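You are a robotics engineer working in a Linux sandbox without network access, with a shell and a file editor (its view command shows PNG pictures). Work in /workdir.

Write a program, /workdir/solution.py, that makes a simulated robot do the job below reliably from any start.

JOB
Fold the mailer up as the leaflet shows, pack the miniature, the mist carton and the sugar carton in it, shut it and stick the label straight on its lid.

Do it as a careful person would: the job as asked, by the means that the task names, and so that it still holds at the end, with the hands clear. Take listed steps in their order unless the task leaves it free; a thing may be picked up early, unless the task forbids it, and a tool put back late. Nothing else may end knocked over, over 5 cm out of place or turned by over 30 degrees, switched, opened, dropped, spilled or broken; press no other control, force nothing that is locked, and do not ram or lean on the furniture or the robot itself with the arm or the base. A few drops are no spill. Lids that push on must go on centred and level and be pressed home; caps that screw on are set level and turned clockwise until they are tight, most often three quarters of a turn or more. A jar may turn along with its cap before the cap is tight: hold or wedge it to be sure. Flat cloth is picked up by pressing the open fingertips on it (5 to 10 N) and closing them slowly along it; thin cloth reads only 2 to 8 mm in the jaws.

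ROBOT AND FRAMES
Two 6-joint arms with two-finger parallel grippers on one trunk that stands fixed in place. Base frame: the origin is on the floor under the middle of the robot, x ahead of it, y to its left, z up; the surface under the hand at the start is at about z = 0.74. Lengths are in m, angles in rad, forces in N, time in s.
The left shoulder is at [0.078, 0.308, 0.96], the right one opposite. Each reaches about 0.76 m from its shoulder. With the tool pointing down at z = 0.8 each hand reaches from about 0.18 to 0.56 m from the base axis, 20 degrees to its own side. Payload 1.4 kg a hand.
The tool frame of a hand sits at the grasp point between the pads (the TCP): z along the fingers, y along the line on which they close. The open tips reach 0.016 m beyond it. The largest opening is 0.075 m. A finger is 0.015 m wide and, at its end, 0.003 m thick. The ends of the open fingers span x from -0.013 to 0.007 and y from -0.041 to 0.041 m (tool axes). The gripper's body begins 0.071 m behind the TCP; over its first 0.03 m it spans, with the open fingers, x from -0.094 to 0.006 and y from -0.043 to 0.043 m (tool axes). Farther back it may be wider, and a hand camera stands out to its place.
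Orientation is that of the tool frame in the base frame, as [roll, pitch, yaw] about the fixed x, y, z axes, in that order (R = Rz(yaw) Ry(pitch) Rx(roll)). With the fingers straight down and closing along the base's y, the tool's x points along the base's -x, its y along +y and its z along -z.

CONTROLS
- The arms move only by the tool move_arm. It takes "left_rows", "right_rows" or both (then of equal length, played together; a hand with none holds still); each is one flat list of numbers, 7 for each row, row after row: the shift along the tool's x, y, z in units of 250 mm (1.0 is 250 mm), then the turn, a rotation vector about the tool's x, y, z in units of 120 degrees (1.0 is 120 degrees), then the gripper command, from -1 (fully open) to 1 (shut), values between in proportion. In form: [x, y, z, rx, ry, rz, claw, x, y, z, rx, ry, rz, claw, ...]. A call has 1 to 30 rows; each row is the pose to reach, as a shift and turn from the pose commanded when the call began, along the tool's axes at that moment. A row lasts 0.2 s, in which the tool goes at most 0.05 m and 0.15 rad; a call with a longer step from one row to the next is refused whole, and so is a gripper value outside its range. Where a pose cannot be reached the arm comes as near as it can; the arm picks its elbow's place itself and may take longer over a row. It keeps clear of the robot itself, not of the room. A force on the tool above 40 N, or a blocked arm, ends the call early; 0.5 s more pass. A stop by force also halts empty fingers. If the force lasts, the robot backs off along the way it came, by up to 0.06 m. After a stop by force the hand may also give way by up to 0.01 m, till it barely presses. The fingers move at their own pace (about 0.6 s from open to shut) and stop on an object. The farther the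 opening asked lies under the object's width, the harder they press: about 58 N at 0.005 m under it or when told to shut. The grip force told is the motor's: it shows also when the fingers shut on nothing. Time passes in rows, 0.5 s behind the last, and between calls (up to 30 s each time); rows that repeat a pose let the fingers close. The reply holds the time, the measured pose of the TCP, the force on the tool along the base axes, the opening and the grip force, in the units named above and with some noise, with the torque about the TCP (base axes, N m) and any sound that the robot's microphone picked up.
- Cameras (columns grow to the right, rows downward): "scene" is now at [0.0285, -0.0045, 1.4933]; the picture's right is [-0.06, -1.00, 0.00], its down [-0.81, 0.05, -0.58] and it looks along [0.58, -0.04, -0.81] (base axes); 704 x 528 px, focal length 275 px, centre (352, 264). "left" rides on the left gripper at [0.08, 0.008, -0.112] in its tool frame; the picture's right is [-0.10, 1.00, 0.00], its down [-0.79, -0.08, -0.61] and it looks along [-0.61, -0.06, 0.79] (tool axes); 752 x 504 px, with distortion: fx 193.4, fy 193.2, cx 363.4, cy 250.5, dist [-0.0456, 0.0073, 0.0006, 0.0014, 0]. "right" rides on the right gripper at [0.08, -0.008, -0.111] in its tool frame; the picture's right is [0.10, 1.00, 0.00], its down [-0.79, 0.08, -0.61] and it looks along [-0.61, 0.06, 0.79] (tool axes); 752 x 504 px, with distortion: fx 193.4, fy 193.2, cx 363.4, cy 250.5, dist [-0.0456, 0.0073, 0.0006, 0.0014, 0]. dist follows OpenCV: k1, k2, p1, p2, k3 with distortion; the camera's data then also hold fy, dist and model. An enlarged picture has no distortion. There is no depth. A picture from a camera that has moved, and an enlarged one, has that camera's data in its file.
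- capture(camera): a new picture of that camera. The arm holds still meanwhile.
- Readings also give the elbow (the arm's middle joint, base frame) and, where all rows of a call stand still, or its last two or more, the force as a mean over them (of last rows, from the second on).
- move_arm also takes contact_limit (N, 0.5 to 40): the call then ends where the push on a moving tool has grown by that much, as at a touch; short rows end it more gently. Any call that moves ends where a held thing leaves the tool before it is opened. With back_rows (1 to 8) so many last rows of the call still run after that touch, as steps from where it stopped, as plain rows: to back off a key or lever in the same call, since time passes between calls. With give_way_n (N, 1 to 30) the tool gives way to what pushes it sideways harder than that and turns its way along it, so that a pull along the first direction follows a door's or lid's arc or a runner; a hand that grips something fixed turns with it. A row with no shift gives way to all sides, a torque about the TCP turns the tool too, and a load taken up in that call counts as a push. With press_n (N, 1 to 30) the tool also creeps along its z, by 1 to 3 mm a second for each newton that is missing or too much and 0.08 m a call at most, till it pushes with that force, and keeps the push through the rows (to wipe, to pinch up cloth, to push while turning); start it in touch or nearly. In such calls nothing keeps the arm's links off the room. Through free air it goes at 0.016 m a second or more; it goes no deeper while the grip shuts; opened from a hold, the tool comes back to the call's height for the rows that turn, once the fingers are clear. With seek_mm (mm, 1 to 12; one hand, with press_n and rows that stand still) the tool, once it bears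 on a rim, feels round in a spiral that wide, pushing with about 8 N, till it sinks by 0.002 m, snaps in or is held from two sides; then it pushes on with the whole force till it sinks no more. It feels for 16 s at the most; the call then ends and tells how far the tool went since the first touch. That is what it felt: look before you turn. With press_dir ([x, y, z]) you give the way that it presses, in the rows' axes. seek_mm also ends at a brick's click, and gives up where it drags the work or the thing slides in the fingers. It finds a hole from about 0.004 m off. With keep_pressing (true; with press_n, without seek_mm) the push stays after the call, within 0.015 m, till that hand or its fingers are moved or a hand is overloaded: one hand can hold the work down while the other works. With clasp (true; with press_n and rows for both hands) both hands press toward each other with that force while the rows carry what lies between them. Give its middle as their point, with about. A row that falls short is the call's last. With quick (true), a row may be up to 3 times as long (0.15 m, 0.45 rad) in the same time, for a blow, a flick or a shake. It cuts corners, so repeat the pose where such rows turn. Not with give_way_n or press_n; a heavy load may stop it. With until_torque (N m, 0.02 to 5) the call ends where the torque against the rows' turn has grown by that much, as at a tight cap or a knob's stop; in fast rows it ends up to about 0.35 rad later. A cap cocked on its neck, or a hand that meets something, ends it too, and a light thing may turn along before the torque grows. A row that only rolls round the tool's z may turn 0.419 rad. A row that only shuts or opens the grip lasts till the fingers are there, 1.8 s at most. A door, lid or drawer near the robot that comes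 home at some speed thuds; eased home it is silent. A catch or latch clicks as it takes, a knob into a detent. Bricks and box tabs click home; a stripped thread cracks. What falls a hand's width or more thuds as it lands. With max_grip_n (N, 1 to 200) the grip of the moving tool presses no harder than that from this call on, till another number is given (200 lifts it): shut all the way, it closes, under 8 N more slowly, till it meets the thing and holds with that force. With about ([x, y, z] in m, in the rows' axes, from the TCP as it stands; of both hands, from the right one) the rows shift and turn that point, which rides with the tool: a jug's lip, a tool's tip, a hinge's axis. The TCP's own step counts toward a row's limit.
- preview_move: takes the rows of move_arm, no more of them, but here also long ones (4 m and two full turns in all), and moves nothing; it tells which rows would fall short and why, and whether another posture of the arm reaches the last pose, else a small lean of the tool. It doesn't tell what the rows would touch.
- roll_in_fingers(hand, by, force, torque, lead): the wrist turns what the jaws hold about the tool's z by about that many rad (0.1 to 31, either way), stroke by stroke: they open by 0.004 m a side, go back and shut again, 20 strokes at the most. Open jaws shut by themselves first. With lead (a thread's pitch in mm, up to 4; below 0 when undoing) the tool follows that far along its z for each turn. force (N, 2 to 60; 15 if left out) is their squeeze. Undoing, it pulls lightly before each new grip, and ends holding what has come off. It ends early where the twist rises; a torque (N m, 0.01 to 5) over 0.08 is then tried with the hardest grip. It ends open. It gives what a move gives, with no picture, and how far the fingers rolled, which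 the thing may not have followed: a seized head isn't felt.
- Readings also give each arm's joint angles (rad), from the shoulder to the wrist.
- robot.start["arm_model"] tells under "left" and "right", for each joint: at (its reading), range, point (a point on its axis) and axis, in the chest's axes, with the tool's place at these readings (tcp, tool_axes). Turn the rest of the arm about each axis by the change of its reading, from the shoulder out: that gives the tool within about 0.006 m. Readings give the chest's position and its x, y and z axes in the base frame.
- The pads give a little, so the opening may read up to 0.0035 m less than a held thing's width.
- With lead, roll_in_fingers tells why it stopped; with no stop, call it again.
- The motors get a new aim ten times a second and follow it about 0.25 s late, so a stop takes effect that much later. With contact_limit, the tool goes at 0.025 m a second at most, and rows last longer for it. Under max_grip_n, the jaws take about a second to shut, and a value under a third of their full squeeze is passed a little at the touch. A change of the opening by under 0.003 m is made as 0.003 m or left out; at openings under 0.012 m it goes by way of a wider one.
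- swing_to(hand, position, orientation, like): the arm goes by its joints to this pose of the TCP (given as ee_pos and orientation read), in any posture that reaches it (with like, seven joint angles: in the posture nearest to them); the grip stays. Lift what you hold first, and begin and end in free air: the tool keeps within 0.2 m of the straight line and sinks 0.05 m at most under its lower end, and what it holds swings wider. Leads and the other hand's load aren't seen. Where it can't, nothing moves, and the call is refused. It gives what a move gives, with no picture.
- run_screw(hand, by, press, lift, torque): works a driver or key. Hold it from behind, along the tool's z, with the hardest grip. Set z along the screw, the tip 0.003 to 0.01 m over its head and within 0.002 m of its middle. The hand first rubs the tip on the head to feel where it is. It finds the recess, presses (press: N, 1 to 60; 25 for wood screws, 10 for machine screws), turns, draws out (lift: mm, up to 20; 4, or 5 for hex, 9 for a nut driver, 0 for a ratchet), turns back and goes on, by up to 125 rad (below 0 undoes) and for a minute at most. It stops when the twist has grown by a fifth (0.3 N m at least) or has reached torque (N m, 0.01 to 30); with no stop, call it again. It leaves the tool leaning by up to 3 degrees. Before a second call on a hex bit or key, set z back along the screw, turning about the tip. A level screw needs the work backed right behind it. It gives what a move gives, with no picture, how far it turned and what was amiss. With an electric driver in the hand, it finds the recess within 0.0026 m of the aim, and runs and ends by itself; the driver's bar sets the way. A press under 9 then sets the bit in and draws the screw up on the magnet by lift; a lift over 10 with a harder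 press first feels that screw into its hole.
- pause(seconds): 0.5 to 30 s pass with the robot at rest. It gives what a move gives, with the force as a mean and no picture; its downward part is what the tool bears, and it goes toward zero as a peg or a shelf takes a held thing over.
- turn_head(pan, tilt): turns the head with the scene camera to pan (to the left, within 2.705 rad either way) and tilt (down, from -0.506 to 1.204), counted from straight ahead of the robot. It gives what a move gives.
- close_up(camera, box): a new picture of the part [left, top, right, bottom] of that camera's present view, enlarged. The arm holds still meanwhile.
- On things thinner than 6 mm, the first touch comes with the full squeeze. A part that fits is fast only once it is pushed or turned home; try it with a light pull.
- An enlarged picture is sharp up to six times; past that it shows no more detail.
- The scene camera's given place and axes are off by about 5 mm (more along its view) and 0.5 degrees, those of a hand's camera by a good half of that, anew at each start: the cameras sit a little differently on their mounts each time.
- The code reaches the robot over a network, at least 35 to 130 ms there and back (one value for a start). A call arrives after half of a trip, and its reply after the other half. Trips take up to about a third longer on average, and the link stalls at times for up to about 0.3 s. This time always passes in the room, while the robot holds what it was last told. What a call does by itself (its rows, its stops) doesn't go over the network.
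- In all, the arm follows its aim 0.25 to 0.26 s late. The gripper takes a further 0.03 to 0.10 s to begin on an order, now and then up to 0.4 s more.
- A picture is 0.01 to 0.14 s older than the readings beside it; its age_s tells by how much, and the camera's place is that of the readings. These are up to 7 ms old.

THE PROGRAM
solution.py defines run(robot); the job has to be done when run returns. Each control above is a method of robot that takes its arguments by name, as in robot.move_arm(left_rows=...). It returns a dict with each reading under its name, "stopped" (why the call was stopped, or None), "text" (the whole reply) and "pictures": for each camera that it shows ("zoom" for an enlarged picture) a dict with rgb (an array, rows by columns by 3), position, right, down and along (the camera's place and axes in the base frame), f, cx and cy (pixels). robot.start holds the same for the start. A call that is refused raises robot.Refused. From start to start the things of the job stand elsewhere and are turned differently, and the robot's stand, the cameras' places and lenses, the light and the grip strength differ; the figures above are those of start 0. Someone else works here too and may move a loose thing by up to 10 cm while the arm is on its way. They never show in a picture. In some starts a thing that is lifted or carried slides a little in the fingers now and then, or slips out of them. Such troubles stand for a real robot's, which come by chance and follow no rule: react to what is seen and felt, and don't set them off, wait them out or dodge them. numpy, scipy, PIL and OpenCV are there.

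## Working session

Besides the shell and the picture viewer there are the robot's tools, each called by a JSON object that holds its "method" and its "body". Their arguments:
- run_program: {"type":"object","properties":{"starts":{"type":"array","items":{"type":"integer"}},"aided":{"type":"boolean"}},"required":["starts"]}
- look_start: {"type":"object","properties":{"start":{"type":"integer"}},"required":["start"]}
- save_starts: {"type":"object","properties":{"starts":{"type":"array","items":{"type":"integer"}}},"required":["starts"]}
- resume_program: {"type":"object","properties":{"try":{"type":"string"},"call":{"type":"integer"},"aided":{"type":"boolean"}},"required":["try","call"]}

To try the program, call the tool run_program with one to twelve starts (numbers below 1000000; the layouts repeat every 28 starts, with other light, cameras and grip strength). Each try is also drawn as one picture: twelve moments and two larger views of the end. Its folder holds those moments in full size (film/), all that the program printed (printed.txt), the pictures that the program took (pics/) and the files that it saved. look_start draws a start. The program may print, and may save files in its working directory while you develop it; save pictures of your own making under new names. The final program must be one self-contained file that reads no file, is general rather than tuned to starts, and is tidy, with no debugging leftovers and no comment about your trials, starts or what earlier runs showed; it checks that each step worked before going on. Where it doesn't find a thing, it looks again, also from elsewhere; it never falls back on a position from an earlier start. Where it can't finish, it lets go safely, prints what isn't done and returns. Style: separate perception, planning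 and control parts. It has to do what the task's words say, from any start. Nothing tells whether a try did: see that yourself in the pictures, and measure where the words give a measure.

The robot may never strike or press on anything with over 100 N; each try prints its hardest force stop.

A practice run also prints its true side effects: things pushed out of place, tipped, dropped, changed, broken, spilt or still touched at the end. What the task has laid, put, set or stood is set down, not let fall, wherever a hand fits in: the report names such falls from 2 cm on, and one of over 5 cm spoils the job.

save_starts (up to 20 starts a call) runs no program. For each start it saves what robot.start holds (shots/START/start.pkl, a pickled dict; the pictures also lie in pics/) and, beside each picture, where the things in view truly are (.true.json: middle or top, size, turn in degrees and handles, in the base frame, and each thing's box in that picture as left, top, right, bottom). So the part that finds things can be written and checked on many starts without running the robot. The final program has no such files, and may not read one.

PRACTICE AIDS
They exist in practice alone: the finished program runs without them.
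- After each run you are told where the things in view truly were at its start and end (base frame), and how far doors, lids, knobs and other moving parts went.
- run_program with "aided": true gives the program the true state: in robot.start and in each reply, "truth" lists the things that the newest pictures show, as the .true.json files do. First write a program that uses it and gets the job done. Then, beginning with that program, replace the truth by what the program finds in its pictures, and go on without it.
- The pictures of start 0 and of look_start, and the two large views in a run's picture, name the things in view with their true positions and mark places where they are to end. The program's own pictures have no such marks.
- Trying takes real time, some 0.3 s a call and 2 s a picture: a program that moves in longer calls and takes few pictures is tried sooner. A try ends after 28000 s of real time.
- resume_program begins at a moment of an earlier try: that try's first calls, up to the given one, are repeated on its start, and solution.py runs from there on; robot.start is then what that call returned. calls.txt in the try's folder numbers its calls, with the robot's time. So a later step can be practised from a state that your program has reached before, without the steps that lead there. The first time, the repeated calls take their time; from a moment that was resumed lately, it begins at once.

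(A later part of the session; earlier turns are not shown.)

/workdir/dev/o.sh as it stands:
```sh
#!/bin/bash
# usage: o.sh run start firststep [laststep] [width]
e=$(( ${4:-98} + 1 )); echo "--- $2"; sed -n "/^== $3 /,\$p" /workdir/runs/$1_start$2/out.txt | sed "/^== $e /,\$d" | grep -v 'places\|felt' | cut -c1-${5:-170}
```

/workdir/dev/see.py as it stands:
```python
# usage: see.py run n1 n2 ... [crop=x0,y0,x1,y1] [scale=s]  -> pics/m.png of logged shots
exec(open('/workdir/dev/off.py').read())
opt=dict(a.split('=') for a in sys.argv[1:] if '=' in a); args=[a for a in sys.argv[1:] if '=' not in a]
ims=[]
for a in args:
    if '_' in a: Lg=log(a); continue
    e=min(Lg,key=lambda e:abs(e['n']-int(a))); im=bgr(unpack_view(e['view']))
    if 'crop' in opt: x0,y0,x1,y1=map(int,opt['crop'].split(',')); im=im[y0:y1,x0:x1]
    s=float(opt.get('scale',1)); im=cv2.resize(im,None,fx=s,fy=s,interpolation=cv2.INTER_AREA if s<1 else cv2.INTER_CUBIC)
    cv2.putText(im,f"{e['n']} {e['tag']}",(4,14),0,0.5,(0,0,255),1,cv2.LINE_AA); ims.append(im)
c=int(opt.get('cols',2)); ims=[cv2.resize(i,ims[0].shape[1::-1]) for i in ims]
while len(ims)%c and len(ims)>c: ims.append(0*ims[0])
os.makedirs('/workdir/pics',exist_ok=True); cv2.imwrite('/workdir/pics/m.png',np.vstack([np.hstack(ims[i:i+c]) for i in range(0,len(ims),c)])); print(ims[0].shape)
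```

{"method": "run_program", "body": {"starts": [0,7,8,17,1,2,4,10,13,14], "aided": true}}

```text
start 0: the program ran to its end; ended at 1171 s after 1111 calls; force stops 0; side effects: none; picture: runs/075_start0/film.png
truly, at the start (base frame, m): mailer middle [0.472, -0.188, 0.741], turned -115.0 degrees; miniature middle [0.372, 0.128, 0.75], turned 23.0 degrees; mailer inside top [0.476, -0.19, 0.743], turned -115.0 degrees; mist carton middle [0.47, 0.213, 0.748], turned -78.0 degrees; sugar carton middle [0.559, 0.101, 0.748], turned -76.0 degrees; label middle [0.55, -0.471, 0.815], turned -84.0 degrees; mailer right front ear middle [0.354, -0.254, 0.741], turned to -0.0 degrees (shut 90.0, open 0.0); mailer right outer wall middle [0.418, -0.303, 0.741], turned to -0.0 degrees (shut 90.0, open 0.0); mailer right wall top middle [0.402, -0.336, 0.741], turned to -0.0 degrees (shut 90.0, open 0.0); mailer right inner wall middle [0.387, -0.368, 0.741], turned to -0.0 degrees (shut 90.0, open 0.0); mailer front wall middle [0.4, -0.154, 0.741], turned to 0.0 degrees (shut 90.0, open 0.0); mailer right back ear middle [0.496, -0.321, 0.741], turned to 0.0 degrees (shut 90.0, open 0.0); mailer back wall middle [0.544, -0.222, 0.741], turned to -0.0 degrees (shut 90.0, open 0.0); mailer right lid wing middle [0.569, -0.351, 0.741], turned to 0.0 degrees (shut 90.0, open 0.0); mailer left front ear middle [0.448, -0.055, 0.741], turned to -0.0 degrees (shut 90.0, open 0.0); mailer lid middle [0.615, -0.256, 0.741], turned to -0.0 degrees (shut 90.0, open 0.0)
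truly, at the end (base frame, m): mailer middle [0.405, 0.016, 0.741], turned -73.0 degrees; sugar carton middle [0.402, 0.019, 0.788], turned 107.0 degrees; label middle [0.406, 0.014, 0.808], turned -74.0 degrees; label feeder middle [0.599, -0.466, 0.777], turned -84.0 degrees
truly, parts that move: mailer right front ear turns from 90 (shut) to 0 (open) degrees: -0 at the start, -39.8 to 155.1 on the way, 89.4 at the end; mailer right outer wall turns from 90 (shut) to 0 (open) degrees: -0 at the start, -0 to 90.3 on the way, 89.7 at the end; mailer right wall top turns from 90 (shut) to 0 (open) degrees: -0 at the start, -0.1 to 99.3 on the way, 81.1 at the end; mailer right inner wall turns from 90 (shut) to 0 (open) degrees: -0 at the start, -0 to 109.9 on the way, 98.2 at the end; mailer front wall turns from 90 (shut) to 0 (open) degrees: 0 at the start, 0 to 149.8 on the way, 89.2 at the end; mailer right back ear turns from 90 (shut) to 0 (open) degrees: 0 at the start, 0 to 165.4 on the way, 89.4 at the end; mailer back wall turns from 90 (shut) to 0 (open) degrees: -0 at the start, -0 to 91.2 on the way, 91.1 at the end; mailer right lid wing turns from 90 (shut) to 0 (open) degrees: 0 at the start, -1.2 to 172 on the way, 100.1 at the end
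last state 1111 t 1171.2

start 7: the program ran to its end; ended at 1443 s after 1338 calls; force stops 0; side effects: none; picture: runs/075_start7/film.png
truly, at the start (base frame, m): mailer middle [0.372, -0.094, 0.742], turned -81.0 degrees; miniature middle [0.467, 0.265, 0.75], turned 126.0 degrees; mailer inside top [0.376, -0.094, 0.743], turned -81.0 degrees; mist carton middle [0.535, 0.118, 0.748], turned -36.0 degrees; sugar carton middle [0.367, 0.403, 0.748], turned -176.0 degrees; label middle [0.418, -0.403, 0.815], turned -61.0 degrees; label feeder middle [0.462, -0.379, 0.777], turned -61.0 degrees; mailer right inner wall middle [0.403, -0.292, 0.742], turned to -0.0 degrees (shut 90.0, open 0.0); mailer right wall top middle [0.397, -0.256, 0.742], turned to -0.0 degrees (shut 90.0, open 0.0); mailer right front ear middle [0.312, -0.215, 0.742], turned to -0.0 degrees (shut 90.0, open 0.0); mailer right outer wall middle [0.392, -0.22, 0.742], turned to 0.1 degrees (shut 90.0, open 0.0); mailer right back ear middle [0.467, -0.192, 0.741], turned to 0.0 degrees (shut 90.0, open 0.0); mailer front wall middle [0.294, -0.106, 0.742], turned to -0.0 degrees (shut 90.0, open 0.0)
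truly, at the end (base frame, m): mailer middle [0.418, -0.062, 0.766], turned -112.0 degrees; miniature middle [0.417, 0.267, 0.75], turned 89.0 degrees; mailer inside top [0.421, -0.063, 0.765], turned -112.0 degrees; mist carton middle [0.505, 0.365, 0.748], turned -29.0 degrees; sugar carton middle [0.367, 0.403, 0.748], turned -176.0 degrees; label middle [0.418, -0.403, 0.815], turned -61.0 degrees; label feeder middle [0.462, -0.379, 0.777], turned -61.0 degrees; mailer right inner wall middle [0.343, -0.247, 0.764], turned to -1.6 degrees (shut 90.0, open 0.0); mailer right wall top middle [0.357, -0.214, 0.766], turned to -1.7 degrees (shut 90.0, open 0.0); mailer right outer wall middle [0.371, -0.18, 0.766], turned to -0.3 degrees (shut 90.0, open 0.0); mailer right front ear middle [0.376, -0.146, 0.81], turned to 79.4 degrees (shut 90.0, open 0.0)
truly, parts that move: mailer right inner wall turns from 90 (shut) to 0 (open) degrees: -0 at the start, -1.6 to 0.4 on the way, -1.6 at the end; mailer right wall top turns from 90 (shut) to 0 (open) degrees: -0 at the start, -2.1 to 0.3 on the way, -1.7 at the end; mailer right front ear turns from 90 (shut) to 0 (open) degrees: -0 at the start, -37.3 to 153.8 on the way, 79.4 at the end; mailer right outer wall turns from 90 (shut) to 0 (open) degrees: 0.1 at the start, -0.4 to 1.7 on the way, -0.3 at the end; mailer right back ear turns from 90 (shut) to 0 (open) degrees: 0 at the start, 0 to 160.8 on the way, 81.7 at the end; mailer front wall turns from 90 (shut) to 0 (open) degrees: -0 at the start, -0 to 149.3 on the way, 85.3 at the end; mailer left outer wall turns from 90 (shut) to 0 (open) degrees: 0 at the start, -6.4 to 90.4 on the way, 46.6 at the end; mailer left wall top turns from 90 (shut) to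 0 (open) degrees: -0 at the start, -0.1 to 68.2 on the way, 38.5 at the end
END: the back and left walls is not done
last state 1338 t 1435.9

start 8: the program ran to its end; ended at 721 s after 732 calls; force stops 0; side effects: none; picture: runs/075_start8/film.png
truly, at the start (base frame, m): mailer middle [0.329, -0.158, 0.741], turned -113.0 degrees; miniature middle [0.333, 0.326, 0.75], turned -147.0 degrees; mailer inside top [0.333, -0.16, 0.743], turned -113.0 degrees; mist carton middle [0.526, -0.019, 0.748], turned 43.0 degrees; sugar carton middle [0.511, 0.215, 0.748], turned -66.0 degrees; label middle [0.478, -0.415, 0.815], turned -77.0 degrees; mailer front wall middle [0.256, -0.127, 0.741], turned to 0.0 degrees (shut 90.0, open 0.0); mailer back wall middle [0.403, -0.189, 0.741], turned to -0.0 degrees (shut 90.0, open 0.0); mailer left front ear middle [0.3, -0.026, 0.741], turned to -0.0 degrees (shut 90.0, open 0.0); mailer right front ear middle [0.214, -0.229, 0.741], turned to -0.0 degrees (shut 90.0, open 0.0); mailer left outer wall middle [0.379, -0.041, 0.741], turned to -0.0 degrees (shut 90.0, open 0.0); mailer right outer wall middle [0.28, -0.275, 0.741], turned to -0.0 degrees (shut 90.0, open 0.0); mailer left back ear middle [0.445, -0.087, 0.741], turned to 0.0 degrees (shut 90.0, open 0.0); mailer right back ear middle [0.358, -0.29, 0.741], turned to 0.0 degrees (shut 90.0, open 0.0); mailer left wall top middle [0.394, -0.007, 0.741], turned to -0.0 degrees (shut 90.0, open 0.0); mailer right wall top middle [0.265, -0.309, 0.741], turned to -0.0 degrees (shut 90.0, open 0.0)
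truly, at the end (base frame, m): mailer middle [0.449, -0.088, 0.772], turned -120.0 degrees; miniature middle [0.333, 0.326, 0.75], turned -147.0 degrees; mist carton middle [0.499, 0.36, 0.748], turned 91.0 degrees; sugar carton middle [0.511, 0.215, 0.748], turned -66.0 degrees; label middle [0.478, -0.415, 0.815], turned -77.0 degrees; mailer right inner wall middle [0.35, -0.261, 0.772], turned to 0.0 degrees (shut 90.0, open 0.0); label feeder middle [0.527, -0.404, 0.777], turned -77.0 degrees; mailer right wall top middle [0.368, -0.23, 0.772], turned to -0.1 degrees (shut 90.0, open 0.0); mailer right outer wall middle [0.386, -0.198, 0.772], turned to 0.2 degrees (shut 90.0, open 0.0); mailer right front ear middle [0.403, -0.168, 0.815], turned to 82.2 degrees (shut 90.0, open 0.0); mailer right back ear middle [0.459, -0.204, 0.763], turned to 74.0 degrees (shut 90.0, open 0.0)
truly, parts that move: mailer front wall turns from 90 (shut) to 0 (open) degrees: 0 at the start, 0 to 148.3 on the way, 87 at the end; mailer back wall turns from 90 (shut) to 0 (open) degrees: -0 at the start, -0 to 91.1 on the way, 43.2 at the end; mailer left front ear turns from 90 (shut) to 0 (open) degrees: -0 at the start, -32.6 to 149 on the way, 87.8 at the end; mailer right front ear turns from 90 (shut) to 0 (open) degrees: -0 at the start, -32.6 to 153 on the way, 82.2 at the end; mailer left outer wall turns from 90 (shut) to 0 (open) degrees: -0 at the start, -4.4 to 0.5 on the way, 0.5 at the end; mailer right outer wall turns from 90 (shut) to 0 (open) degrees: -0 at the start, -0 to 1.2 on the way, 0.2 at the end; mailer left back ear turns from 90 (shut) to 0 (open) degrees: 0 at the start, 0 to 169 on the way, 99.8 at the end; mailer right back ear turns from 90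 (shut) to 0 (open) degrees: 0 at the start, 0 to 165.8 on the way, 74 at the end
END: the back and left walls is not done
last state 732 t 715.1

start 17: the program ran to its end; ended at 1285 s after 1333 calls; force stops 0; side effects: none; picture: runs/075_start17/film.png
truly, at the start (base frame, m): mailer middle [0.29, -0.065, 0.741], turned -95.0 degrees; miniature middle [0.416, 0.206, 0.75], turned -114.0 degrees; mailer inside top [0.294, -0.065, 0.743], turned -95.0 degrees; mist carton middle [0.286, 0.259, 0.748], turned -9.0 degrees; sugar carton middle [0.22, 0.12, 0.748], turned 94.0 degrees; label middle [0.299, -0.44, 0.815], turned -81.0 degrees; mailer left inner wall middle [0.307, 0.134, 0.741], turned to -0.0 degrees (shut 90.0, open 0.0); mailer left wall top middle [0.304, 0.099, 0.741], turned to -0.0 degrees (shut 90.0, open 0.0); mailer left outer wall middle [0.301, 0.062, 0.741], turned to -0.0 degrees (shut 90.0, open 0.0); mailer left back ear middle [0.378, 0.038, 0.741], turned to 0.0 degrees (shut 90.0, open 0.0); mailer left lid wing middle [0.456, 0.028, 0.741], turned to 0.0 degrees (shut 90.0, open 0.0); mailer left front ear middle [0.222, 0.052, 0.741], turned to -0.0 degrees (shut 90.0, open 0.0); mailer right outer wall middle [0.279, -0.191, 0.741], turned to -0.0 degrees (shut 90.0, open 0.0); mailer right back ear middle [0.359, -0.181, 0.741], turned to 0.0 degrees (shut 90.0, open 0.0); mailer right wall top middle [0.276, -0.228, 0.741], turned to -0.0 degrees (shut 90.0, open 0.0); mailer right front ear middle [0.203, -0.168, 0.741], turned to -0.0 degrees (shut 90.0, open 0.0)
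truly, at the end (base frame, m): mailer middle [0.328, -0.192, 0.771], turned -54.0 degrees; miniature middle [0.417, 0.353, 0.75], turned -89.0 degrees; mailer inside top [0.331, -0.189, 0.769], turned -54.0 degrees; mist carton middle [0.269, 0.262, 0.748], turned 61.0 degrees; sugar carton middle [0.328, 0.383, 0.748], turned 90.0 degrees; label middle [0.299, -0.44, 0.815], turned -81.0 degrees; label feeder middle [0.348, -0.432, 0.777], turned -81.0 degrees; mailer right front ear middle [0.382, -0.27, 0.815], turned to 76.0 degrees (shut 90.0, open 0.0); mailer right inner wall middle [0.445, -0.354, 0.769], turned to -1.2 degrees (shut 90.0, open 0.0); mailer right wall top middle [0.424, -0.324, 0.771], turned to -1.4 degrees (shut 90.0, open 0.0); mailer right outer wall middle [0.403, -0.295, 0.771], turned to -0.0 degrees (shut 90.0, open 0.0); mailer front wall middle [0.313, -0.203, 0.827], turned to 85.4 degrees (shut 90.0, open 0.0); mailer right back ear middle [0.436, -0.224, 0.762], turned to 89.6 degrees (shut 90.0, open 0.0); mailer left front ear middle [0.273, -0.121, 0.815], turned to 91.2 degrees (shut 90.0, open 0.0)
truly, parts that move: mailer left inner wall turns from 90 (shut) to 0 (open) degrees: -0 at the start, -0.4 to 1.7 on the way, -0.4 at the end; mailer left wall top turns from 90 (shut) to 0 (open) degrees: -0 at the start, -0.2 to 4.1 on the way, -0.2 at the end; mailer left outer wall turns from 90 (shut) to 0 (open) degrees: -0 at the start, -5.5 to 0.7 on the way, 0 at the end; mailer left back ear turns from 90 (shut) to 0 (open) degrees: 0 at the start, 0 to 163.6 on the way, 96.5 at the end; mailer left lid wing turns from 90 (shut) to 0 (open) degrees: 0 at the start, 0 to 0.7 on the way, 0.4 at the end; mailer left front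 ear turns from 90 (shut) to 0 (open) degrees: -0 at the start, -30 to 153.4 on the way, 91.2 at the end; mailer right outer wall turns from 90 (shut) to 0 (open) degrees: -0 at the start, -0.1 to 1.5 on the way, -0 at the end; mailer right back ear turns from 90 (shut) to 0 (open) degrees: 0 at the start, 0 to 159.8 on the way, 89.6 at the end
END: the back and left walls is not done
last state 1333 t 1278.3

start 1: the program ran to its end; ended at 1106 s after 1000 calls; force stops 0; side effects: none; picture: runs/075_start1/film.png
truly, at the start (base frame, m): mailer middle [0.46, 0.029, 0.741], turned -130.0 degrees; miniature middle [0.348, 0.379, 0.75], turned 31.0 degrees; mailer inside top [0.463, 0.027, 0.743], turned -130.0 degrees; mist carton middle [0.4, 0.246, 0.748], turned -131.0 degrees; sugar carton middle [0.54, 0.383, 0.748], turned 162.0 degrees; label middle [0.324, -0.419, 0.815], turned -65.0 degrees; mailer right wall top middle [0.355, -0.097, 0.741], turned to -0.0 degrees (shut 90.0, open 0.0); mailer right inner wall middle [0.332, -0.125, 0.741], turned to -0.0 degrees (shut 90.0, open 0.0); mailer right outer wall middle [0.379, -0.069, 0.741], turned to -0.0 degrees (shut 90.0, open 0.0); mailer right front ear middle [0.329, -0.006, 0.741], turned to -0.0 degrees (shut 90.0, open 0.0); mailer right back ear middle [0.45, -0.106, 0.741], turned to 0.0 degrees (shut 90.0, open 0.0); mailer front wall middle [0.398, 0.08, 0.741], turned to -0.0 degrees (shut 90.0, open 0.0); mailer right lid wing middle [0.513, -0.153, 0.741], turned to 0.0 degrees (shut 90.0, open 0.0); mailer back wall middle [0.521, -0.022, 0.741], turned to -0.0 degrees (shut 90.0, open 0.0); mailer left front ear middle [0.469, 0.164, 0.741], turned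 to -0.0 degrees (shut 90.0, open 0.0); mailer lid middle [0.582, -0.072, 0.741], turned to -0.0 degrees (shut 90.0, open 0.0)
truly, at the end (base frame, m): mailer middle [0.418, -0.021, 0.741], turned -85.0 degrees; mist carton middle [0.416, -0.02, 0.771], turned 94.0 degrees; sugar carton middle [0.415, -0.015, 0.788], turned 94.0 degrees; label middle [0.415, -0.024, 0.808], turned -86.0 degrees; label feeder middle [0.369, -0.399, 0.777], turned -65.0 degrees
truly, parts that move: mailer right wall top turns from 90 (shut) to 0 (open) degrees: -0 at the start, -0.1 to 98.5 on the way, 81.7 at the end; mailer right inner wall turns from 90 (shut) to 0 (open) degrees: -0 at the start, -0 to 110.1 on the way, 97.6 at the end; mailer right outer wall turns from 90 (shut) to 0 (open) degrees: -0 at the start, -0 to 90 on the way, 89.6 at the end; mailer right front ear turns from 90 (shut) to 0 (open) degrees: -0 at the start, -33.2 to 154.1 on the way, 89.4 at the end; mailer right back ear turns from 90 (shut) to 0 (open) degrees: 0 at the start, 0 to 162.6 on the way, 89.4 at the end; mailer front wall turns from 90 (shut) to 0 (open) degrees: -0 at the start, -0 to 148.3 on the way, 89.2 at the end; mailer right lid wing turns from 90 (shut) to 0 (open) degrees: 0 at the start, 0 to 172 on the way, 100.4 at the end; mailer back wall turns from 90 (shut) to 0 (open) degrees: -0 at the start, -0 to 91.2 on the way, 91.1 at the end
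last state 1000 t 1105.9

start 2: the program ran to its end; ended at 1298 s after 1194 calls; force stops 0; side effects: none; picture: runs/075_start2/film.png
truly, at the start (base frame, m): mailer middle [0.399, -0.023, 0.741], turned -119.0 degrees; miniature middle [0.423, 0.415, 0.75], turned -161.0 degrees; mailer inside top [0.402, -0.025, 0.743], turned -119.0 degrees; mist carton middle [0.423, 0.266, 0.748], turned -130.0 degrees; sugar carton middle [0.566, 0.301, 0.748], turned -48.0 degrees; label middle [0.473, -0.344, 0.815], turned -83.0 degrees; mailer right outer wall middle [0.336, -0.134, 0.741], turned to -0.0 degrees (shut 90.0, open 0.0); mailer right front ear middle [0.276, -0.081, 0.741], turned to -0.0 degrees (shut 90.0, open 0.0); mailer right wall top middle [0.318, -0.166, 0.741], turned to -0.0 degrees (shut 90.0, open 0.0); mailer right inner wall middle [0.3, -0.197, 0.741], turned to -0.0 degrees (shut 90.0, open 0.0); mailer front wall middle [0.329, 0.016, 0.741], turned to 0.0 degrees (shut 90.0, open 0.0); mailer right back ear middle [0.413, -0.158, 0.741], turned to 0.0 degrees (shut 90.0, open 0.0); mailer back wall middle [0.469, -0.063, 0.741], turned to -0.0 degrees (shut 90.0, open 0.0); mailer right lid wing middle [0.483, -0.193, 0.741], turned to 0.0 degrees (shut 90.0, open 0.0); mailer left front ear middle [0.385, 0.111, 0.741], turned to -0.0 degrees (shut 90.0, open 0.0); mailer lid middle [0.537, -0.101, 0.741], turned to -0.0 degrees (shut 90.0, open 0.0)
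truly, at the end (base frame, m): mailer middle [0.416, -0.07, 0.741], turned -80.0 degrees; miniature middle [0.41, -0.068, 0.753], turned 101.0 degrees; mist carton middle [0.411, -0.066, 0.771], turned 100.0 degrees; sugar carton middle [0.41, -0.063, 0.788], turned -80.0 degrees; label middle [0.473, -0.344, 0.815], turned -83.0 degrees; label feeder middle [0.523, -0.339, 0.777], turned -83.0 degrees; mailer right wall top middle [0.431, -0.159, 0.809], turned to 81.9 degrees (shut 90.0, open 0.0)
truly, parts that move: mailer right outer wall turns from 90 (shut) to 0 (open) degrees: -0 at the start, -0 to 90 on the way, 89.6 at the end; mailer right front ear turns from 90 (shut) to 0 (open) degrees: -0 at the start, -37.3 to 156.3 on the way, 89.4 at the end; mailer right wall top turns from 90 (shut) to 0 (open) degrees: -0 at the start, -0.1 to 98.9 on the way, 81.9 at the end; mailer right inner wall turns from 90 (shut) to 0 (open) degrees: -0 at the start, -0 to 110.2 on the way, 97.4 at the end; mailer front wall turns from 90 (shut) to 0 (open) degrees: 0 at the start, 0 to 149.3 on the way, 89.7 at the end; mailer right back ear turns from 90 (shut) to 0 (open) degrees: 0 at the start, 0 to 162.3 on the way, 89.5 at the end; mailer back wall turns from 90 (shut) to 0 (open) degrees: -0 at the start, -0 to 91.1 on the way, 91.1 at the end; mailer right lid wing turns from 90 (shut) to 0 (open) degrees: 0 at the start, 0 to 172 on the way, 100.3 at the end
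END: shutting the lid is not done
last state 1194 t 1295.6

start 4: the program ran to its end; ended at 1143 s after 982 calls; force stops 0; side effects: none; picture: runs/075_start4/film.png
truly, at the start (base frame, m): mailer middle [0.42, -0.05, 0.741], turned -95.0 degrees; miniature middle [0.465, 0.323, 0.75], turned -29.0 degrees; mailer inside top [0.424, -0.051, 0.743], turned -95.0 degrees; mist carton middle [0.565, 0.154, 0.748], turned 82.0 degrees; sugar carton middle [0.587, 0.311, 0.748], turned 28.0 degrees; label middle [0.551, -0.352, 0.815], turned -90.0 degrees; mailer right front ear middle [0.332, -0.153, 0.741], turned to -0.0 degrees (shut 90.0, open 0.0); mailer front wall middle [0.341, -0.043, 0.741], turned to -0.0 degrees (shut 90.0, open 0.0); mailer right outer wall middle [0.409, -0.177, 0.741], turned to -0.0 degrees (shut 90.0, open 0.0); mailer right wall top middle [0.406, -0.213, 0.741], turned to -0.0 degrees (shut 90.0, open 0.0); mailer right inner wall middle [0.402, -0.249, 0.741], turned to -0.0 degrees (shut 90.0, open 0.0); mailer right back ear middle [0.489, -0.167, 0.741], turned to 0.0 degrees (shut 90.0, open 0.0); mailer left front ear middle [0.352, 0.067, 0.741], turned to -0.0 degrees (shut 90.0, open 0.0); mailer back wall middle [0.5, -0.058, 0.741], turned to -0.0 degrees (shut 90.0, open 0.0); mailer left outer wall middle [0.432, 0.076, 0.741], turned to -0.0 degrees (shut 90.0, open 0.0); mailer right lid wing middle [0.568, -0.17, 0.741], turned to 0.0 degrees (shut 90.0, open 0.0)
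truly, at the end (base frame, m): mailer middle [0.42, 0.004, 0.741], turned -76.0 degrees; sugar carton middle [0.415, 0.007, 0.788], turned -76.0 degrees; label middle [0.423, 0.003, 0.808], turned -77.0 degrees; label feeder middle [0.6, -0.352, 0.777], turned -90.0 degrees
truly, parts that move: mailer right front ear turns from 90 (shut) to 0 (open) degrees: -0 at the start, -27.9 to 153.9 on the way, 89.4 at the end; mailer front wall turns from 90 (shut) to 0 (open) degrees: -0 at the start, -0 to 146.5 on the way, 89.2 at the end; mailer right outer wall turns from 90 (shut) to 0 (open) degrees: -0 at the start, -0 to 90.3 on the way, 89.6 at the end; mailer right wall top turns from 90 (shut) to 0 (open) degrees: -0 at the start, -0 to 99.2 on the way, 82 at the end; mailer right inner wall turns from 90 (shut) to 0 (open) degrees: -0 at the start, -0 to 110.4 on the way, 97.4 at the end; mailer right back ear turns from 90 (shut) to 0 (open) degrees: 0 at the start, 0 to 162.5 on the way, 89.4 at the end; mailer left front ear turns from 90 (shut) to 0 (open) degrees: -0 at the start, -27.9 to 152.9 on the way, 89.7 at the end; mailer back wall turns from 90 (shut) to 0 (open) degrees: -0 at the start, -0 to 91.2 on the way, 91.1 at the end
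last state 982 t 1142.3

start 10: the program ran to its end; ended at 1413 s after 1363 calls; force stops 0; side effects: none; picture: runs/075_start10/film.png
truly, at the start (base frame, m): mailer middle [0.439, -0.134, 0.741], turned -78.0 degrees; miniature middle [0.385, 0.201, 0.75], turned 15.0 degrees; mailer inside top [0.443, -0.133, 0.743], turned -78.0 degrees; mist carton middle [0.488, 0.098, 0.748], turned -52.0 degrees; sugar carton middle [0.575, 0.228, 0.748], turned 60.0 degrees; label middle [0.611, -0.446, 0.815], turned -118.0 degrees; mailer right front ear middle [0.385, -0.258, 0.741], turned to -0.0 degrees (shut 90.0, open 0.0); mailer front wall middle [0.361, -0.151, 0.741], turned to 0.0 degrees (shut 90.0, open 0.0); mailer left inner wall middle [0.398, 0.061, 0.741], turned to -0.0 degrees (shut 90.0, open 0.0); mailer left wall top middle [0.406, 0.026, 0.741], turned to -0.0 degrees (shut 90.0, open 0.0); mailer right outer wall middle [0.465, -0.258, 0.741], turned to -0.0 degrees (shut 90.0, open 0.0); mailer left front ear middle [0.34, -0.042, 0.741], turned to -0.0 degrees (shut 90.0, open 0.0); mailer left outer wall middle [0.413, -0.01, 0.741], turned to -0.0 degrees (shut 90.0, open 0.0); mailer right wall top middle [0.473, -0.294, 0.741], turned to -0.0 degrees (shut 90.0, open 0.0); mailer right inner wall middle [0.48, -0.33, 0.741], turned to -0.0 degrees (shut 90.0, open 0.0); mailer right back ear middle [0.539, -0.226, 0.741], turned to 0.0 degrees (shut 90.0, open 0.0)
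truly, at the end (base frame, m): mailer middle [0.349, 0.055, 0.767], turned -145.0 degrees; miniature middle [0.389, 0.315, 0.75], turned 0.0 degrees; mailer inside top [0.352, 0.051, 0.766], turned -145.0 degrees; mist carton middle [0.489, 0.329, 0.748], turned -89.0 degrees; sugar carton middle [0.575, 0.228, 0.748], turned 60.0 degrees; label middle [0.611, -0.446, 0.815], turned -118.0 degrees
truly, parts that move: mailer right front ear turns from 90 (shut) to 0 (open) degrees: -0 at the start, -27.9 to 153.1 on the way, 91.1 at the end; mailer front wall turns from 90 (shut) to 0 (open) degrees: 0 at the start, 0 to 147.2 on the way, 83.5 at the end; mailer left inner wall turns from 90 (shut) to 0 (open) degrees: -0 at the start, -0 to 110.6 on the way, 100.6 at the end; mailer left wall top turns from 90 (shut) to 0 (open) degrees: -0 at the start, -0.2 to 98.6 on the way, 78.6 at the end; mailer right outer wall turns from 90 (shut) to 0 (open) degrees: -0 at the start, -0 to 3 on the way, 0.4 at the end; mailer left front ear turns from 90 (shut) to 0 (open) degrees: -0 at the start, -28.1 to 154.6 on the way, 89.3 at the end; mailer left outer wall turns from 90 (shut) to 0 (open) degrees: -0 at the start, -5.9 to 90.2 on the way, 89.6 at the end; mailer right wall top turns from 90 (shut) to 0 (open) degrees: -0 at the start, -0.1 to 0.2 on the way, -0.1 at the end
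END: packing the miniature is not done
last state 1363 t 1409.0

start 13: the program ran to its end; ended at 1274 s after 1138 calls; force stops 0; side effects: none; picture: runs/075_start13/film.png
truly, at the start (base frame, m): mailer middle [0.528, -0.081, 0.741], turned 136.0 degrees; miniature middle [0.613, 0.236, 0.75], turned -25.0 degrees; mailer inside top [0.525, -0.084, 0.743], turned 136.0 degrees; mist carton middle [0.6, 0.396, 0.748], turned 134.0 degrees; sugar carton middle [0.415, 0.289, 0.748], turned -25.0 degrees; label middle [0.441, -0.363, 0.815], turned -94.0 degrees; mailer right lid wing middle [0.341, -0.119, 0.741], turned to 0.0 degrees (shut 90.0, open 0.0); mailer right back ear middle [0.394, -0.06, 0.741], turned to 0.0 degrees (shut 90.0, open 0.0); mailer lid middle [0.417, -0.194, 0.741], turned to -0.0 degrees (shut 90.0, open 0.0); mailer tuck flap middle [0.364, -0.247, 0.741], turned to -0.0 degrees (shut 90.0, open 0.0); mailer right inner wall middle [0.385, 0.059, 0.741], turned to -0.0 degrees (shut 90.0, open 0.0); mailer back wall middle [0.471, -0.138, 0.741], turned to -0.0 degrees (shut 90.0, open 0.0); mailer right outer wall middle [0.437, 0.008, 0.741], turned to -0.0 degrees (shut 90.0, open 0.0); mailer right wall top middle [0.411, 0.034, 0.741], turned to -0.0 degrees (shut 90.0, open 0.0); mailer left lid wing middle [0.493, -0.268, 0.741], turned to 0.0 degrees (shut 90.0, open 0.0); mailer right front ear middle [0.504, 0.052, 0.741], turned to -0.0 degrees (shut 90.0, open 0.0)
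truly, at the end (base frame, m): mailer middle [0.4, 0.006, 0.741], turned -86.0 degrees; miniature middle [0.398, 0.004, 0.753], turned -86.0 degrees; mailer inside top [0.404, 0.006, 0.743], turned -86.0 degrees; mist carton middle [0.397, 0.009, 0.771], turned 94.0 degrees; sugar carton middle [0.397, 0.004, 0.788], turned -86.0 degrees; label middle [0.398, 0.003, 0.808], turned -86.0 degrees; label feeder middle [0.491, -0.367, 0.777], turned -94.0 degrees
truly, parts that move: mailer right lid wing turns from 90 (shut) to 0 (open) degrees: 0 at the start, 0 to 172 on the way, 100.6 at the end; mailer right back ear turns from 90 (shut) to 0 (open) degrees: 0 at the start, 0 to 165.7 on the way, 89.4 at the end; mailer lid turns from 90 (shut) to 0 (open) degrees: -0 at the start, -49.3 to 91.5 on the way, 91.5 at the end; mailer tuck flap turns from 90 (shut) to 0 (open) degrees: -0 at the start, -3.6 to 114.8 on the way, 88.1 at the end; mailer right inner wall turns from 90 (shut) to 0 (open) degrees: -0 at the start, -0 to 110.3 on the way, 98.2 at the end; mailer back wall turns from 90 (shut) to 0 (open) degrees: -0 at the start, -0 to 91.2 on the way, 91.1 at the end; mailer right outer wall turns from 90 (shut) to 0 (open) degrees: -0 at the start, -0 to 90.3 on the way, 89.7 at the end; mailer right wall top turns from 90 (shut) to 0 (open) degrees: -0 at the start, -0.1 to 99.3 on the way, 81.2 at the end
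last state 1138 t 1274.1

start 14: the program ran to its end; ended at 1121 s after 1028 calls; force stops 0; side effects: none; picture: runs/075_start14/film.png
truly, at the start (base frame, m): mailer middle [0.388, -0.042, 0.741], turned -101.0 degrees; miniature middle [0.346, 0.261, 0.75], turned 169.0 degrees; mailer inside top [0.392, -0.042, 0.743], turned -101.0 degrees; mist carton middle [0.539, 0.128, 0.748], turned -150.0 degrees; sugar carton middle [0.463, 0.273, 0.748], turned 73.0 degrees; label middle [0.547, -0.418, 0.815], turned -63.0 degrees; mailer right front ear middle [0.29, -0.134, 0.741], turned to -0.0 degrees (shut 90.0, open 0.0); mailer right outer wall middle [0.363, -0.166, 0.741], turned to -0.0 degrees (shut 90.0, open 0.0); mailer front wall middle [0.31, -0.026, 0.741], turned to 0.0 degrees (shut 90.0, open 0.0); mailer right wall top middle [0.356, -0.202, 0.741], turned to -0.0 degrees (shut 90.0, open 0.0); mailer left front ear middle [0.333, 0.082, 0.741], turned to -0.0 degrees (shut 90.0, open 0.0); mailer right inner wall middle [0.349, -0.238, 0.741], turned to -0.0 degrees (shut 90.0, open 0.0); mailer right back ear middle [0.443, -0.165, 0.741], turned to 0.0 degrees (shut 90.0, open 0.0); mailer left wall top middle [0.42, 0.119, 0.741], turned to -0.0 degrees (shut 90.0, open 0.0); mailer left inner wall middle [0.427, 0.154, 0.741], turned to -0.0 degrees (shut 90.0, open 0.0); mailer left outer wall middle [0.413, 0.083, 0.741], turned to -0.0 degrees (shut 90.0, open 0.0)
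truly, at the end (base frame, m): mailer middle [0.403, -0.006, 0.741], turned -76.0 degrees; sugar carton middle [0.4, -0.004, 0.788], turned 103.0 degrees; label middle [0.4, -0.012, 0.808], turned -77.0 degrees; label feeder middle [0.591, -0.395, 0.777], turned -63.0 degrees
truly, parts that move: mailer right front ear turns from 90 (shut) to 0 (open) degrees: -0 at the start, -38.7 to 154.6 on the way, 89.4 at the end; mailer right outer wall turns from 90 (shut) to 0 (open) degrees: -0 at the start, -0.1 to 90.3 on the way, 89.6 at the end; mailer front wall turns from 90 (shut) to 0 (open) degrees: 0 at the start, 0 to 149.6 on the way, 89.2 at the end; mailer right wall top turns from 90 (shut) to 0 (open) degrees: -0 at the start, -0.1 to 99.3 on the way, 81.6 at the end; mailer left front ear turns from 90 (shut) to 0 (open) degrees: -0 at the start, -38.7 to 156.3 on the way, 89.7 at the end; mailer right inner wall turns from 90 (shut) to 0 (open) degrees: -0 at the start, -0 to 110.2 on the way, 97.7 at the end; mailer right back ear turns from 90 (shut) to 0 (open) degrees: 0 at the start, 0 to 161.8 on the way, 89.4 at the end; mailer left wall top turns from 90 (shut) to 0 (open) degrees: -0 at the start, -0.1 to 98.6 on the way, 83.6 at the end
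last state 1028 t 1120.6
```

```bash
cd /workdir; for s in 7 8 17; do dev/o.sh 075 $s 5 5 150 | head -42; done; dev/o.sh 075 10 6 6 150 | head -30
```

```text
--- 7
== 5 the back and left walls state433 t=483
#437 take miniature lean 0 [ 1. -2.  0.]
#465 aside miniature [0.425 0.25  0.74 ] 90
#481 slid 7/7 to [ 0.44 -0.1 ] -100
 482 park |5,5,-3
 485 park |5,5,-3
 488 obs moved 5,5,-2
 496 obs F=90 
 505 turned R(e -1,2,0 L 1,-5,5 w2) F=93 B=58 beR=89 |2,-2,-1 t3
 509 rest 29.4 R(e -0,-0,-1 L 0,-0,1 w14) F=90 B=27 
 514 turned R(e -1,1,1 L 0,-2,3 w2) B=85 
 518 rest 45.84 R(e -0,-1,-1 L 0,-0,1 w14) B=42 
 523 turned R(e -1,1,2 L 0,-0,2 w2) B=89 |1,-1,-1 t2
 537 lid back L(e 1,-5,-0 L -1,3,-3 w0) Lid=-50 Fl=-4 
 541 obs Lid=-27 
 548 raised R(e 1,-0,-0 L 1,-2,3 w2) B=64 |3,1,2 t26
 555 obs B=91 oL=10 tL=6 iL=5 
 558 90 L(e -2,1,3 L -2,1,-2 w58) oL=83 feR=94 beR=94 |4,-5,3
 561 150 L(e 8,-5,-0 L 1,0,-1 w39) oL=90 tL=68 iL=96 |4,-5,3
 564 out 14 L(e 11,8,3 L 13,-1,3 w33) R(e 9,-6,-10 L 7,-3,-16 w2) feL=90 beL=90 iL=113 feR=91 beR=89 |-2,3,-1
 567 down L(e 11,6,-3 L 13,-1,-9 w33) R(e 8,-5,-9 L 7,-3,-16 w2) |-2,3,-2
 572 out 15 L(e 12,8,-0 L 13,-2,7 w33) R(e 7,-5,-7 L 8,-2,-17 w2) |-3,3,-2
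 575 down L(e 12,6,-3 L 14,-1,-11 w33) R(e 7,-5,-7 L 8,-2,-17 w2) |-4,3,-2
 580 out 16 L(e 15,11,1 L 14,-3,7 w33) R(e 7,-6,-10 L 9,-3,-16 w2) |-5,5,-3
 583 down L(e 15,7,-4 L 15,-2,-11 w33) R(e 6,-6,-9 L 8,-2,-17 w2) feR=87 beR=86 |-6,4,-3
the back and left walls: right hand would fall short: row 7 (row 7: the arm would meet the robot's body; short by 0.004 m and 0.017 rad; no clear post
 597 SEARCH
 599 SEARCH
 601 obs beL=87 oL=77 tL=43 iL=76 feR=80 beR=82 |45,-15,24 beL~98 oL~15 tL~0 iL~0 feR~90 beR~96 moved -40,39,-29 MIS 0.18
 602 park |45,-15,24
 605 park F=86 B=45 |45,-15,24 t11
 608 SEARCH
 610 SEARCH
 612 obs |-2,-29,0 t28 Lid~-3 oL~58 moved 32,17,24 MIS 0.17
== 5 the back and left walls state612 t=687
 615 SEARCH
 617 SEARCH
 619 obs beL=84 oL=49 tL=39 iL=67 |-2,-29,0 t28 B~99 Lid~-4 beL~100 iL~2 MIS 0.17
 622 SEARCH
 624 SEARCH
 626 obs |-2,-29,-0 t28 beL~100 iL~2 MIS 0.14
--- 8
== 5 the back and left walls state497 t=545
 505 obs F=91 
 514 turned R(e 0,1,-0 L -0,-4,4 w2) B=58 beR=90 |0,-2,-1 t3
 518 rest 29.4 R(e -1,-1,0 L 0,-0,-1 w14) B=26 
 523 turned R(e -1,-1,3 L -0,3,-3 w2) B=85 
 527 rest 45.84 R(e -1,-2,0 L 0,-0,0 w14) B=42 
 532 turned R(e -0,1,1 L -0,2,-2 w2) B=90 
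 539 obs F=87  beR~100
 544 lid back L(e 6,-0,-10 L -2,3,-3 w0) Lid=-10 feR=73 beR=50 |-7,68,-40
 549 obs Lid=-6  B~102 Lid~-22 feR~94 beR~100 moved -4,69,-41
the back and left walls: the left hand cannot reach [0.446 0.16  0.798]
 557 obs B=43 feR=82 beR=74 |-14,-29,0 t40 B~107 Lid~-18 feR~98 beR~100 moved 9,24,-6
 558 park |-14,-29,0 t40
 561 park |-14,-29,0 t40
 564 SEARCH
 566 SEARCH
 568 obs |-14,-31,-0 t40 Lid~-16 oL~-8 feR~100 beR~100 MIS 0.30
== 5 the back and left walls state568 t=632
moving the mailer: the hands cannot get at the mailer to move it
 571 SEARCH
 573 SEARCH
 575 obs |-14,-31,-0 t40 feR~100 beR~99 MIS 0.30
moving the mailer: the hands cannot get at the mailer to move it
 578 SEARCH
 580 SEARCH
 582 obs |-15,-31,-0 t40 feR~100 beR~100 MIS 0.30
moving the mailer: the hands cannot get at the mailer to move it
 585 SEARCH
 587 SEARCH
 589 obs |-15,-31,-0 t40 feR~100 beR~100 MIS 0.30
moving the mailer: the hands cannot get at the mailer to move it
 592 SEARCH
 594 SEARCH
 596 obs |-14,-31,-1 t40 feR~100 beR~100 MIS 0.30
moving the mailer: the hands cannot get at the mailer to move it
 599 SEARCH
 601 SEARCH
 603 obs |-13,-31,0 t40 feR~100 beR~100 MIS 0.30
moving the mailer: the hands cannot get at the mailer to move it
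 606 SEARCH
 608 SEARCH
--- 17
== 5 the back and left walls state484 t=525
 501 turned R(e -1,1,2 L 1,-4,4 w2) F=93 B=58 beR=90 |1,-1,0 t2
 505 rest 29.4 R(e 1,-1,-0 L -0,-0,-1 w14) B=27 
 510 turned R(e -0,0,1 L 0,-3,3 w2) B=84 
 514 rest 45.84 R(e 1,-3,-1 L -0,-0,1 w14) B=42 
 519 turned R(e -1,0,1 L 0,0,1 w2) B=88 |1,-2,-1 t2
the back and left walls: right hand would fall short: row 8 (row 8: the arm would meet the robot's body; short by 0.004 m and 0.017 rad; no clear post
 531 SEARCH
 533 SEARCH
 535 obs F=86 |-24,-14,-1 t17 moved 24,4,0 MIS 0.13
 536 park |-24,-14,-1 t17
 539 park B=40 feL=79 feR=82 |-30,-10,-4 t23
 542 SEARCH
 544 SEARCH
 546 obs feR=76 |-3,-30,1 t40 Lid~-16 oL~-26 feR~94 moved 3,21,0 MIS 0.26
== 5 the back and left walls state546 t=596
 551 SEARCH
 553 SEARCH
 555 obs feL=83 |-10,-26,3 t30 F~70 B~0 Lid~-16 oL~-26 beR~106 moved 8,-10,-1 MIS 0.17
 558 SEARCH
 560 SEARCH
 562 obs |-9,-22,3 t27 F~70 B~0 Lid~-16 oL~-26 beR~104 MIS 0.17
 565 SEARCH
 567 SEARCH
 569 obs |-15,-25,1 t27 oL~-26 MIS 0.12
 572 SEARCH
 574 SEARCH
 576 obs |-15,-25,1 t27 oL~-26 MIS 0.12
 577 park |-15,-25,1 t27
 582 park |-15,-23,2 t39
 585 SEARCH
 587 SEARCH
 589 obs |0,-30,2 t39 F~70 feR~94 moved -16,7,1 MIS 0.26
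 594 SEARCH
 596 SEARCH
 598 obs |-8,-27,3 t31 F~70 B~0 Lid~-16 oL~-26 beR~103 moved 9,-9,-1 MIS 0.17
 601 SEARCH
 603 SEARCH
 605 obs |-11,-20,3 t28 F~72 B~0 Lid~-16 oL~-26 beR~105 moved 3,-8,0 MIS 0.17
 608 SEARCH
 610 SEARCH
--- 10
== 6 the right wall state611 t=663
moving the mailer: the hands cannot get at the mailer to move it
 614 SEARCH
 616 SEARCH
 618 obs |-58,-0,-85 t26 moved 2,13,-3 MIS 0.35
moving the mailer: the hands cannot get at the mailer to move it
 621 SEARCH
 623 SEARCH
 625 obs |-57,-3,-85 t26 MIS 0.35
moving the mailer: the hands cannot get at the mailer to move it
 628 SEARCH
 630 SEARCH
 632 obs |-58,-4,-86 t26 MIS 0.35
moving the mailer: the hands cannot get at the mailer to move it
 635 SEARCH
 637 SEARCH
 639 obs |-59,-5,-86 t26 MIS 0.35
moving the mailer: the hands cannot get at the mailer to move it
 642 SEARCH
 644 SEARCH
 646 obs |-59,-5,-86 t26 MIS 0.35
moving the mailer: the hands cannot get at the mailer to move it
 649 SEARCH
 651 SEARCH
 653 obs |-58,-12,-83 t26 MIS 0.35
moving the mailer: the hands cannot get at the mailer to move it
 656 SEARCH
 658 SEARCH
 660 obs |-60,-12,-86 t26 MIS 0.35
```

```bash
cd /workdir && dev/o.sh 075 10 5 5 150 | tail -22; dev/o.sh 075 2 13 13 190 | head -50; grep -h "fall short" runs/075_start{7,17}/out.txt | head -2 | cut -c1-600; python3 dev/see.py 075_start8 539 544 557 075_start7 583 crop=100,40,640,460
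```

```text
 535 obs Lid=-26 Fl=-2  beR~98
 540 raised R(e -0,-0,-0 L 0,-2,3 w2) B=65 |0,0,2 t26
 547 obs B=90 oL=10 tL=6 iL=5 |-0,0,0 t2
 550 90 L(e -2,3,3 L -1,-0,-2 w58) oL=87 |-2,-3,1
 553 150 L(e 6,-1,0 L 2,0,-1 w39) oL=90 tL=98 iL=54 |-2,-4,0
 556 out 14 L(e 1,11,5 L 14,-2,2 w33) R(e 2,-9,-9 L 7,-0,-19 w2) beL=89 tL=96 iL=66 feR=83 beR=84 |-7,4,-5
 559 down L(e 4,8,4 L 13,-0,-12 w33) R(e 1,-9,-9 L 7,-0,-20 w2) |-7,4,-5
 564 out 15 L(e 4,12,5 L 14,-2,5 w33) R(e 2,-9,-10 L 8,-0,-19 w2) tL=89 iL=76 |-8,6,-6
 567 down L(e 7,9,4 L 14,-0,-13 w33) R(e 2,-9,-10 L 8,-0,-19 w2) iL=79 |-8,6,-6
 572 out 16 L(e 12,11,5 L 14,-2,5 w33) R(e 2,-10,-10 L 8,-0,-19 w2) tL=69 iL=110 |-8,5,-5
 575 down L(e 18,3,-8 L 15,-1,-11 w34) R(e 1,-9,-10 L 8,-0,-19 w2) tL=72 |-8,5,-5
 580 out 17 L(e 21,7,-0 L 14,-2,7 w34) R(e -2,-10,-9 L 10,-1,-18 w2) iL=107 oR=3 |-13,5,-6 t3
 583 down L(e 24,3,-10 L 16,-2,-11 w33) R(e -3,-9,-9 L 9,1,-21 w2) feR=79 |-14,5,-6
the back and left walls: a side wall does not click home
 596 SEARCH
 598 SEARCH
 600 obs tL=77 iL=102 oR=0 |-112,65,-122 t17 F~38 oL~15 tL~0 iL~0 feR~93 beR~98 moved 9,129,113 MIS 0.25
 601 park |-112,65,-122 t17
 604 park B=44 feR=74 |-86,148,-132 t26
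 607 SEARCH
 609 SEARCH
 611 obs |-55,16,-88 t26 Lid~-19 oL~90 moved -57,98,-44 MIS 0.36
--- 2
== 13 shutting the lid state931 t=1072
 934 obs Fl~45
   lag/extra  -4/-0.2 3/0.2 -4/-0.2 1/-0.0 -2/-0.7 -2/-1.0 13/-0.5 9/-0.6 9/-0.8 14/-0.2 12/0.1 11/0.1 15/-0.9 15/-1.0 15/-1.0 23/-1.0 23/-1.0 23/-1.0
 984 tucked R(e -5,32,22 L -0,1,-2 w72) Lid=16 Fl=68 |1,17,3
shutting the lid: the flap does not go in
 995 obs Lid=10  Lid~-14 Fl~45 moved 6,-11,0 MIS 0.06
 1002 SEARCH
 1004 SEARCH
 1006 obs MIS 0.33
 1007 obs Lid~11 Fl~64
== 13 shutting the lid state1007 t=1134
 1010 obs Lid=8 
   lag/extra  -6/-0.7 -4/-1.0 -1/-1.0 5/-0.1 -2/-1.0 -4/-1.0 11/-0.7 9/-0.9 9/-1.0 16/-0.4 13/-0.3 13/-0.3 17/-1.0 18/-1.0 18/-1.0 23/-1.0 23/-1.0 23/-1.0
 1058 tucked R(e -6,32,22 L -0,1,-1 w72) Lid=17 |-1,20,3
shutting the lid: the flap does not go in
 1069 obs Lid=11  moved 6,-11,0
 1076 SEARCH
 1078 SEARCH
 1080 obs MIS 0.31
 1081 obs Lid~12 Fl~64
== 13 shutting the lid state1081 t=1196
 1084 obs Lid=8 Fl=75  moved 12,4,0
 1087 obs moved 10,4,0
 1090 obs moved 9,4,-0
moving the mailer: the mailer does not stay in its place
 1097 obs Lid=4 Fl=68 
 1103 obs Fl=71 
 1108 obs Fl=68 
#1110 drawn 5/5 to [ 0.415 -0.06 ] -80
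   lag/extra  -9/-1.0 -4/-1.0 3/-0.7 4/-0.6 -0/-1.0 -2/-1.0 15/-0.9 13/-1.0 13/-1.0 20/-0.3 17/-0.1 15/-0.3 20/-0.9 21/-1.0 21/-1.0 28/-1.0 28/-1.0 28/-1.0
 1171 tucked R(e -5,36,26 L -0,1,-2 w72) Lid=15 |0,19,5
shutting the lid: the flap does not go in
 1182 obs moved 5,-5,0
 1189 SEARCH
 1191 SEARCH
 1193 obs MIS 0.32
 1194 obs Lid~12 Fl~64
END: shutting the lid is not done
last state 1194 t 1295.6
the back and left walls: right hand would fall short: row 7 (row 7: the arm would meet the robot's body; short by 0.004 m and 0.017 rad; no clear posture reaches the last pose from here; it does with the tool turned by [-0.244, 0.017, -0.087] rad about the base axes)
the back and left walls: right hand would fall short: row 8 (row 8: the arm would meet the robot's body; short by 0.004 m and 0.017 rad; no clear posture reaches the last pose from here; it does with the tool turned by [-0.209, 0.14, -0.087] rad about the base axes)
(420, 540, 3)
```

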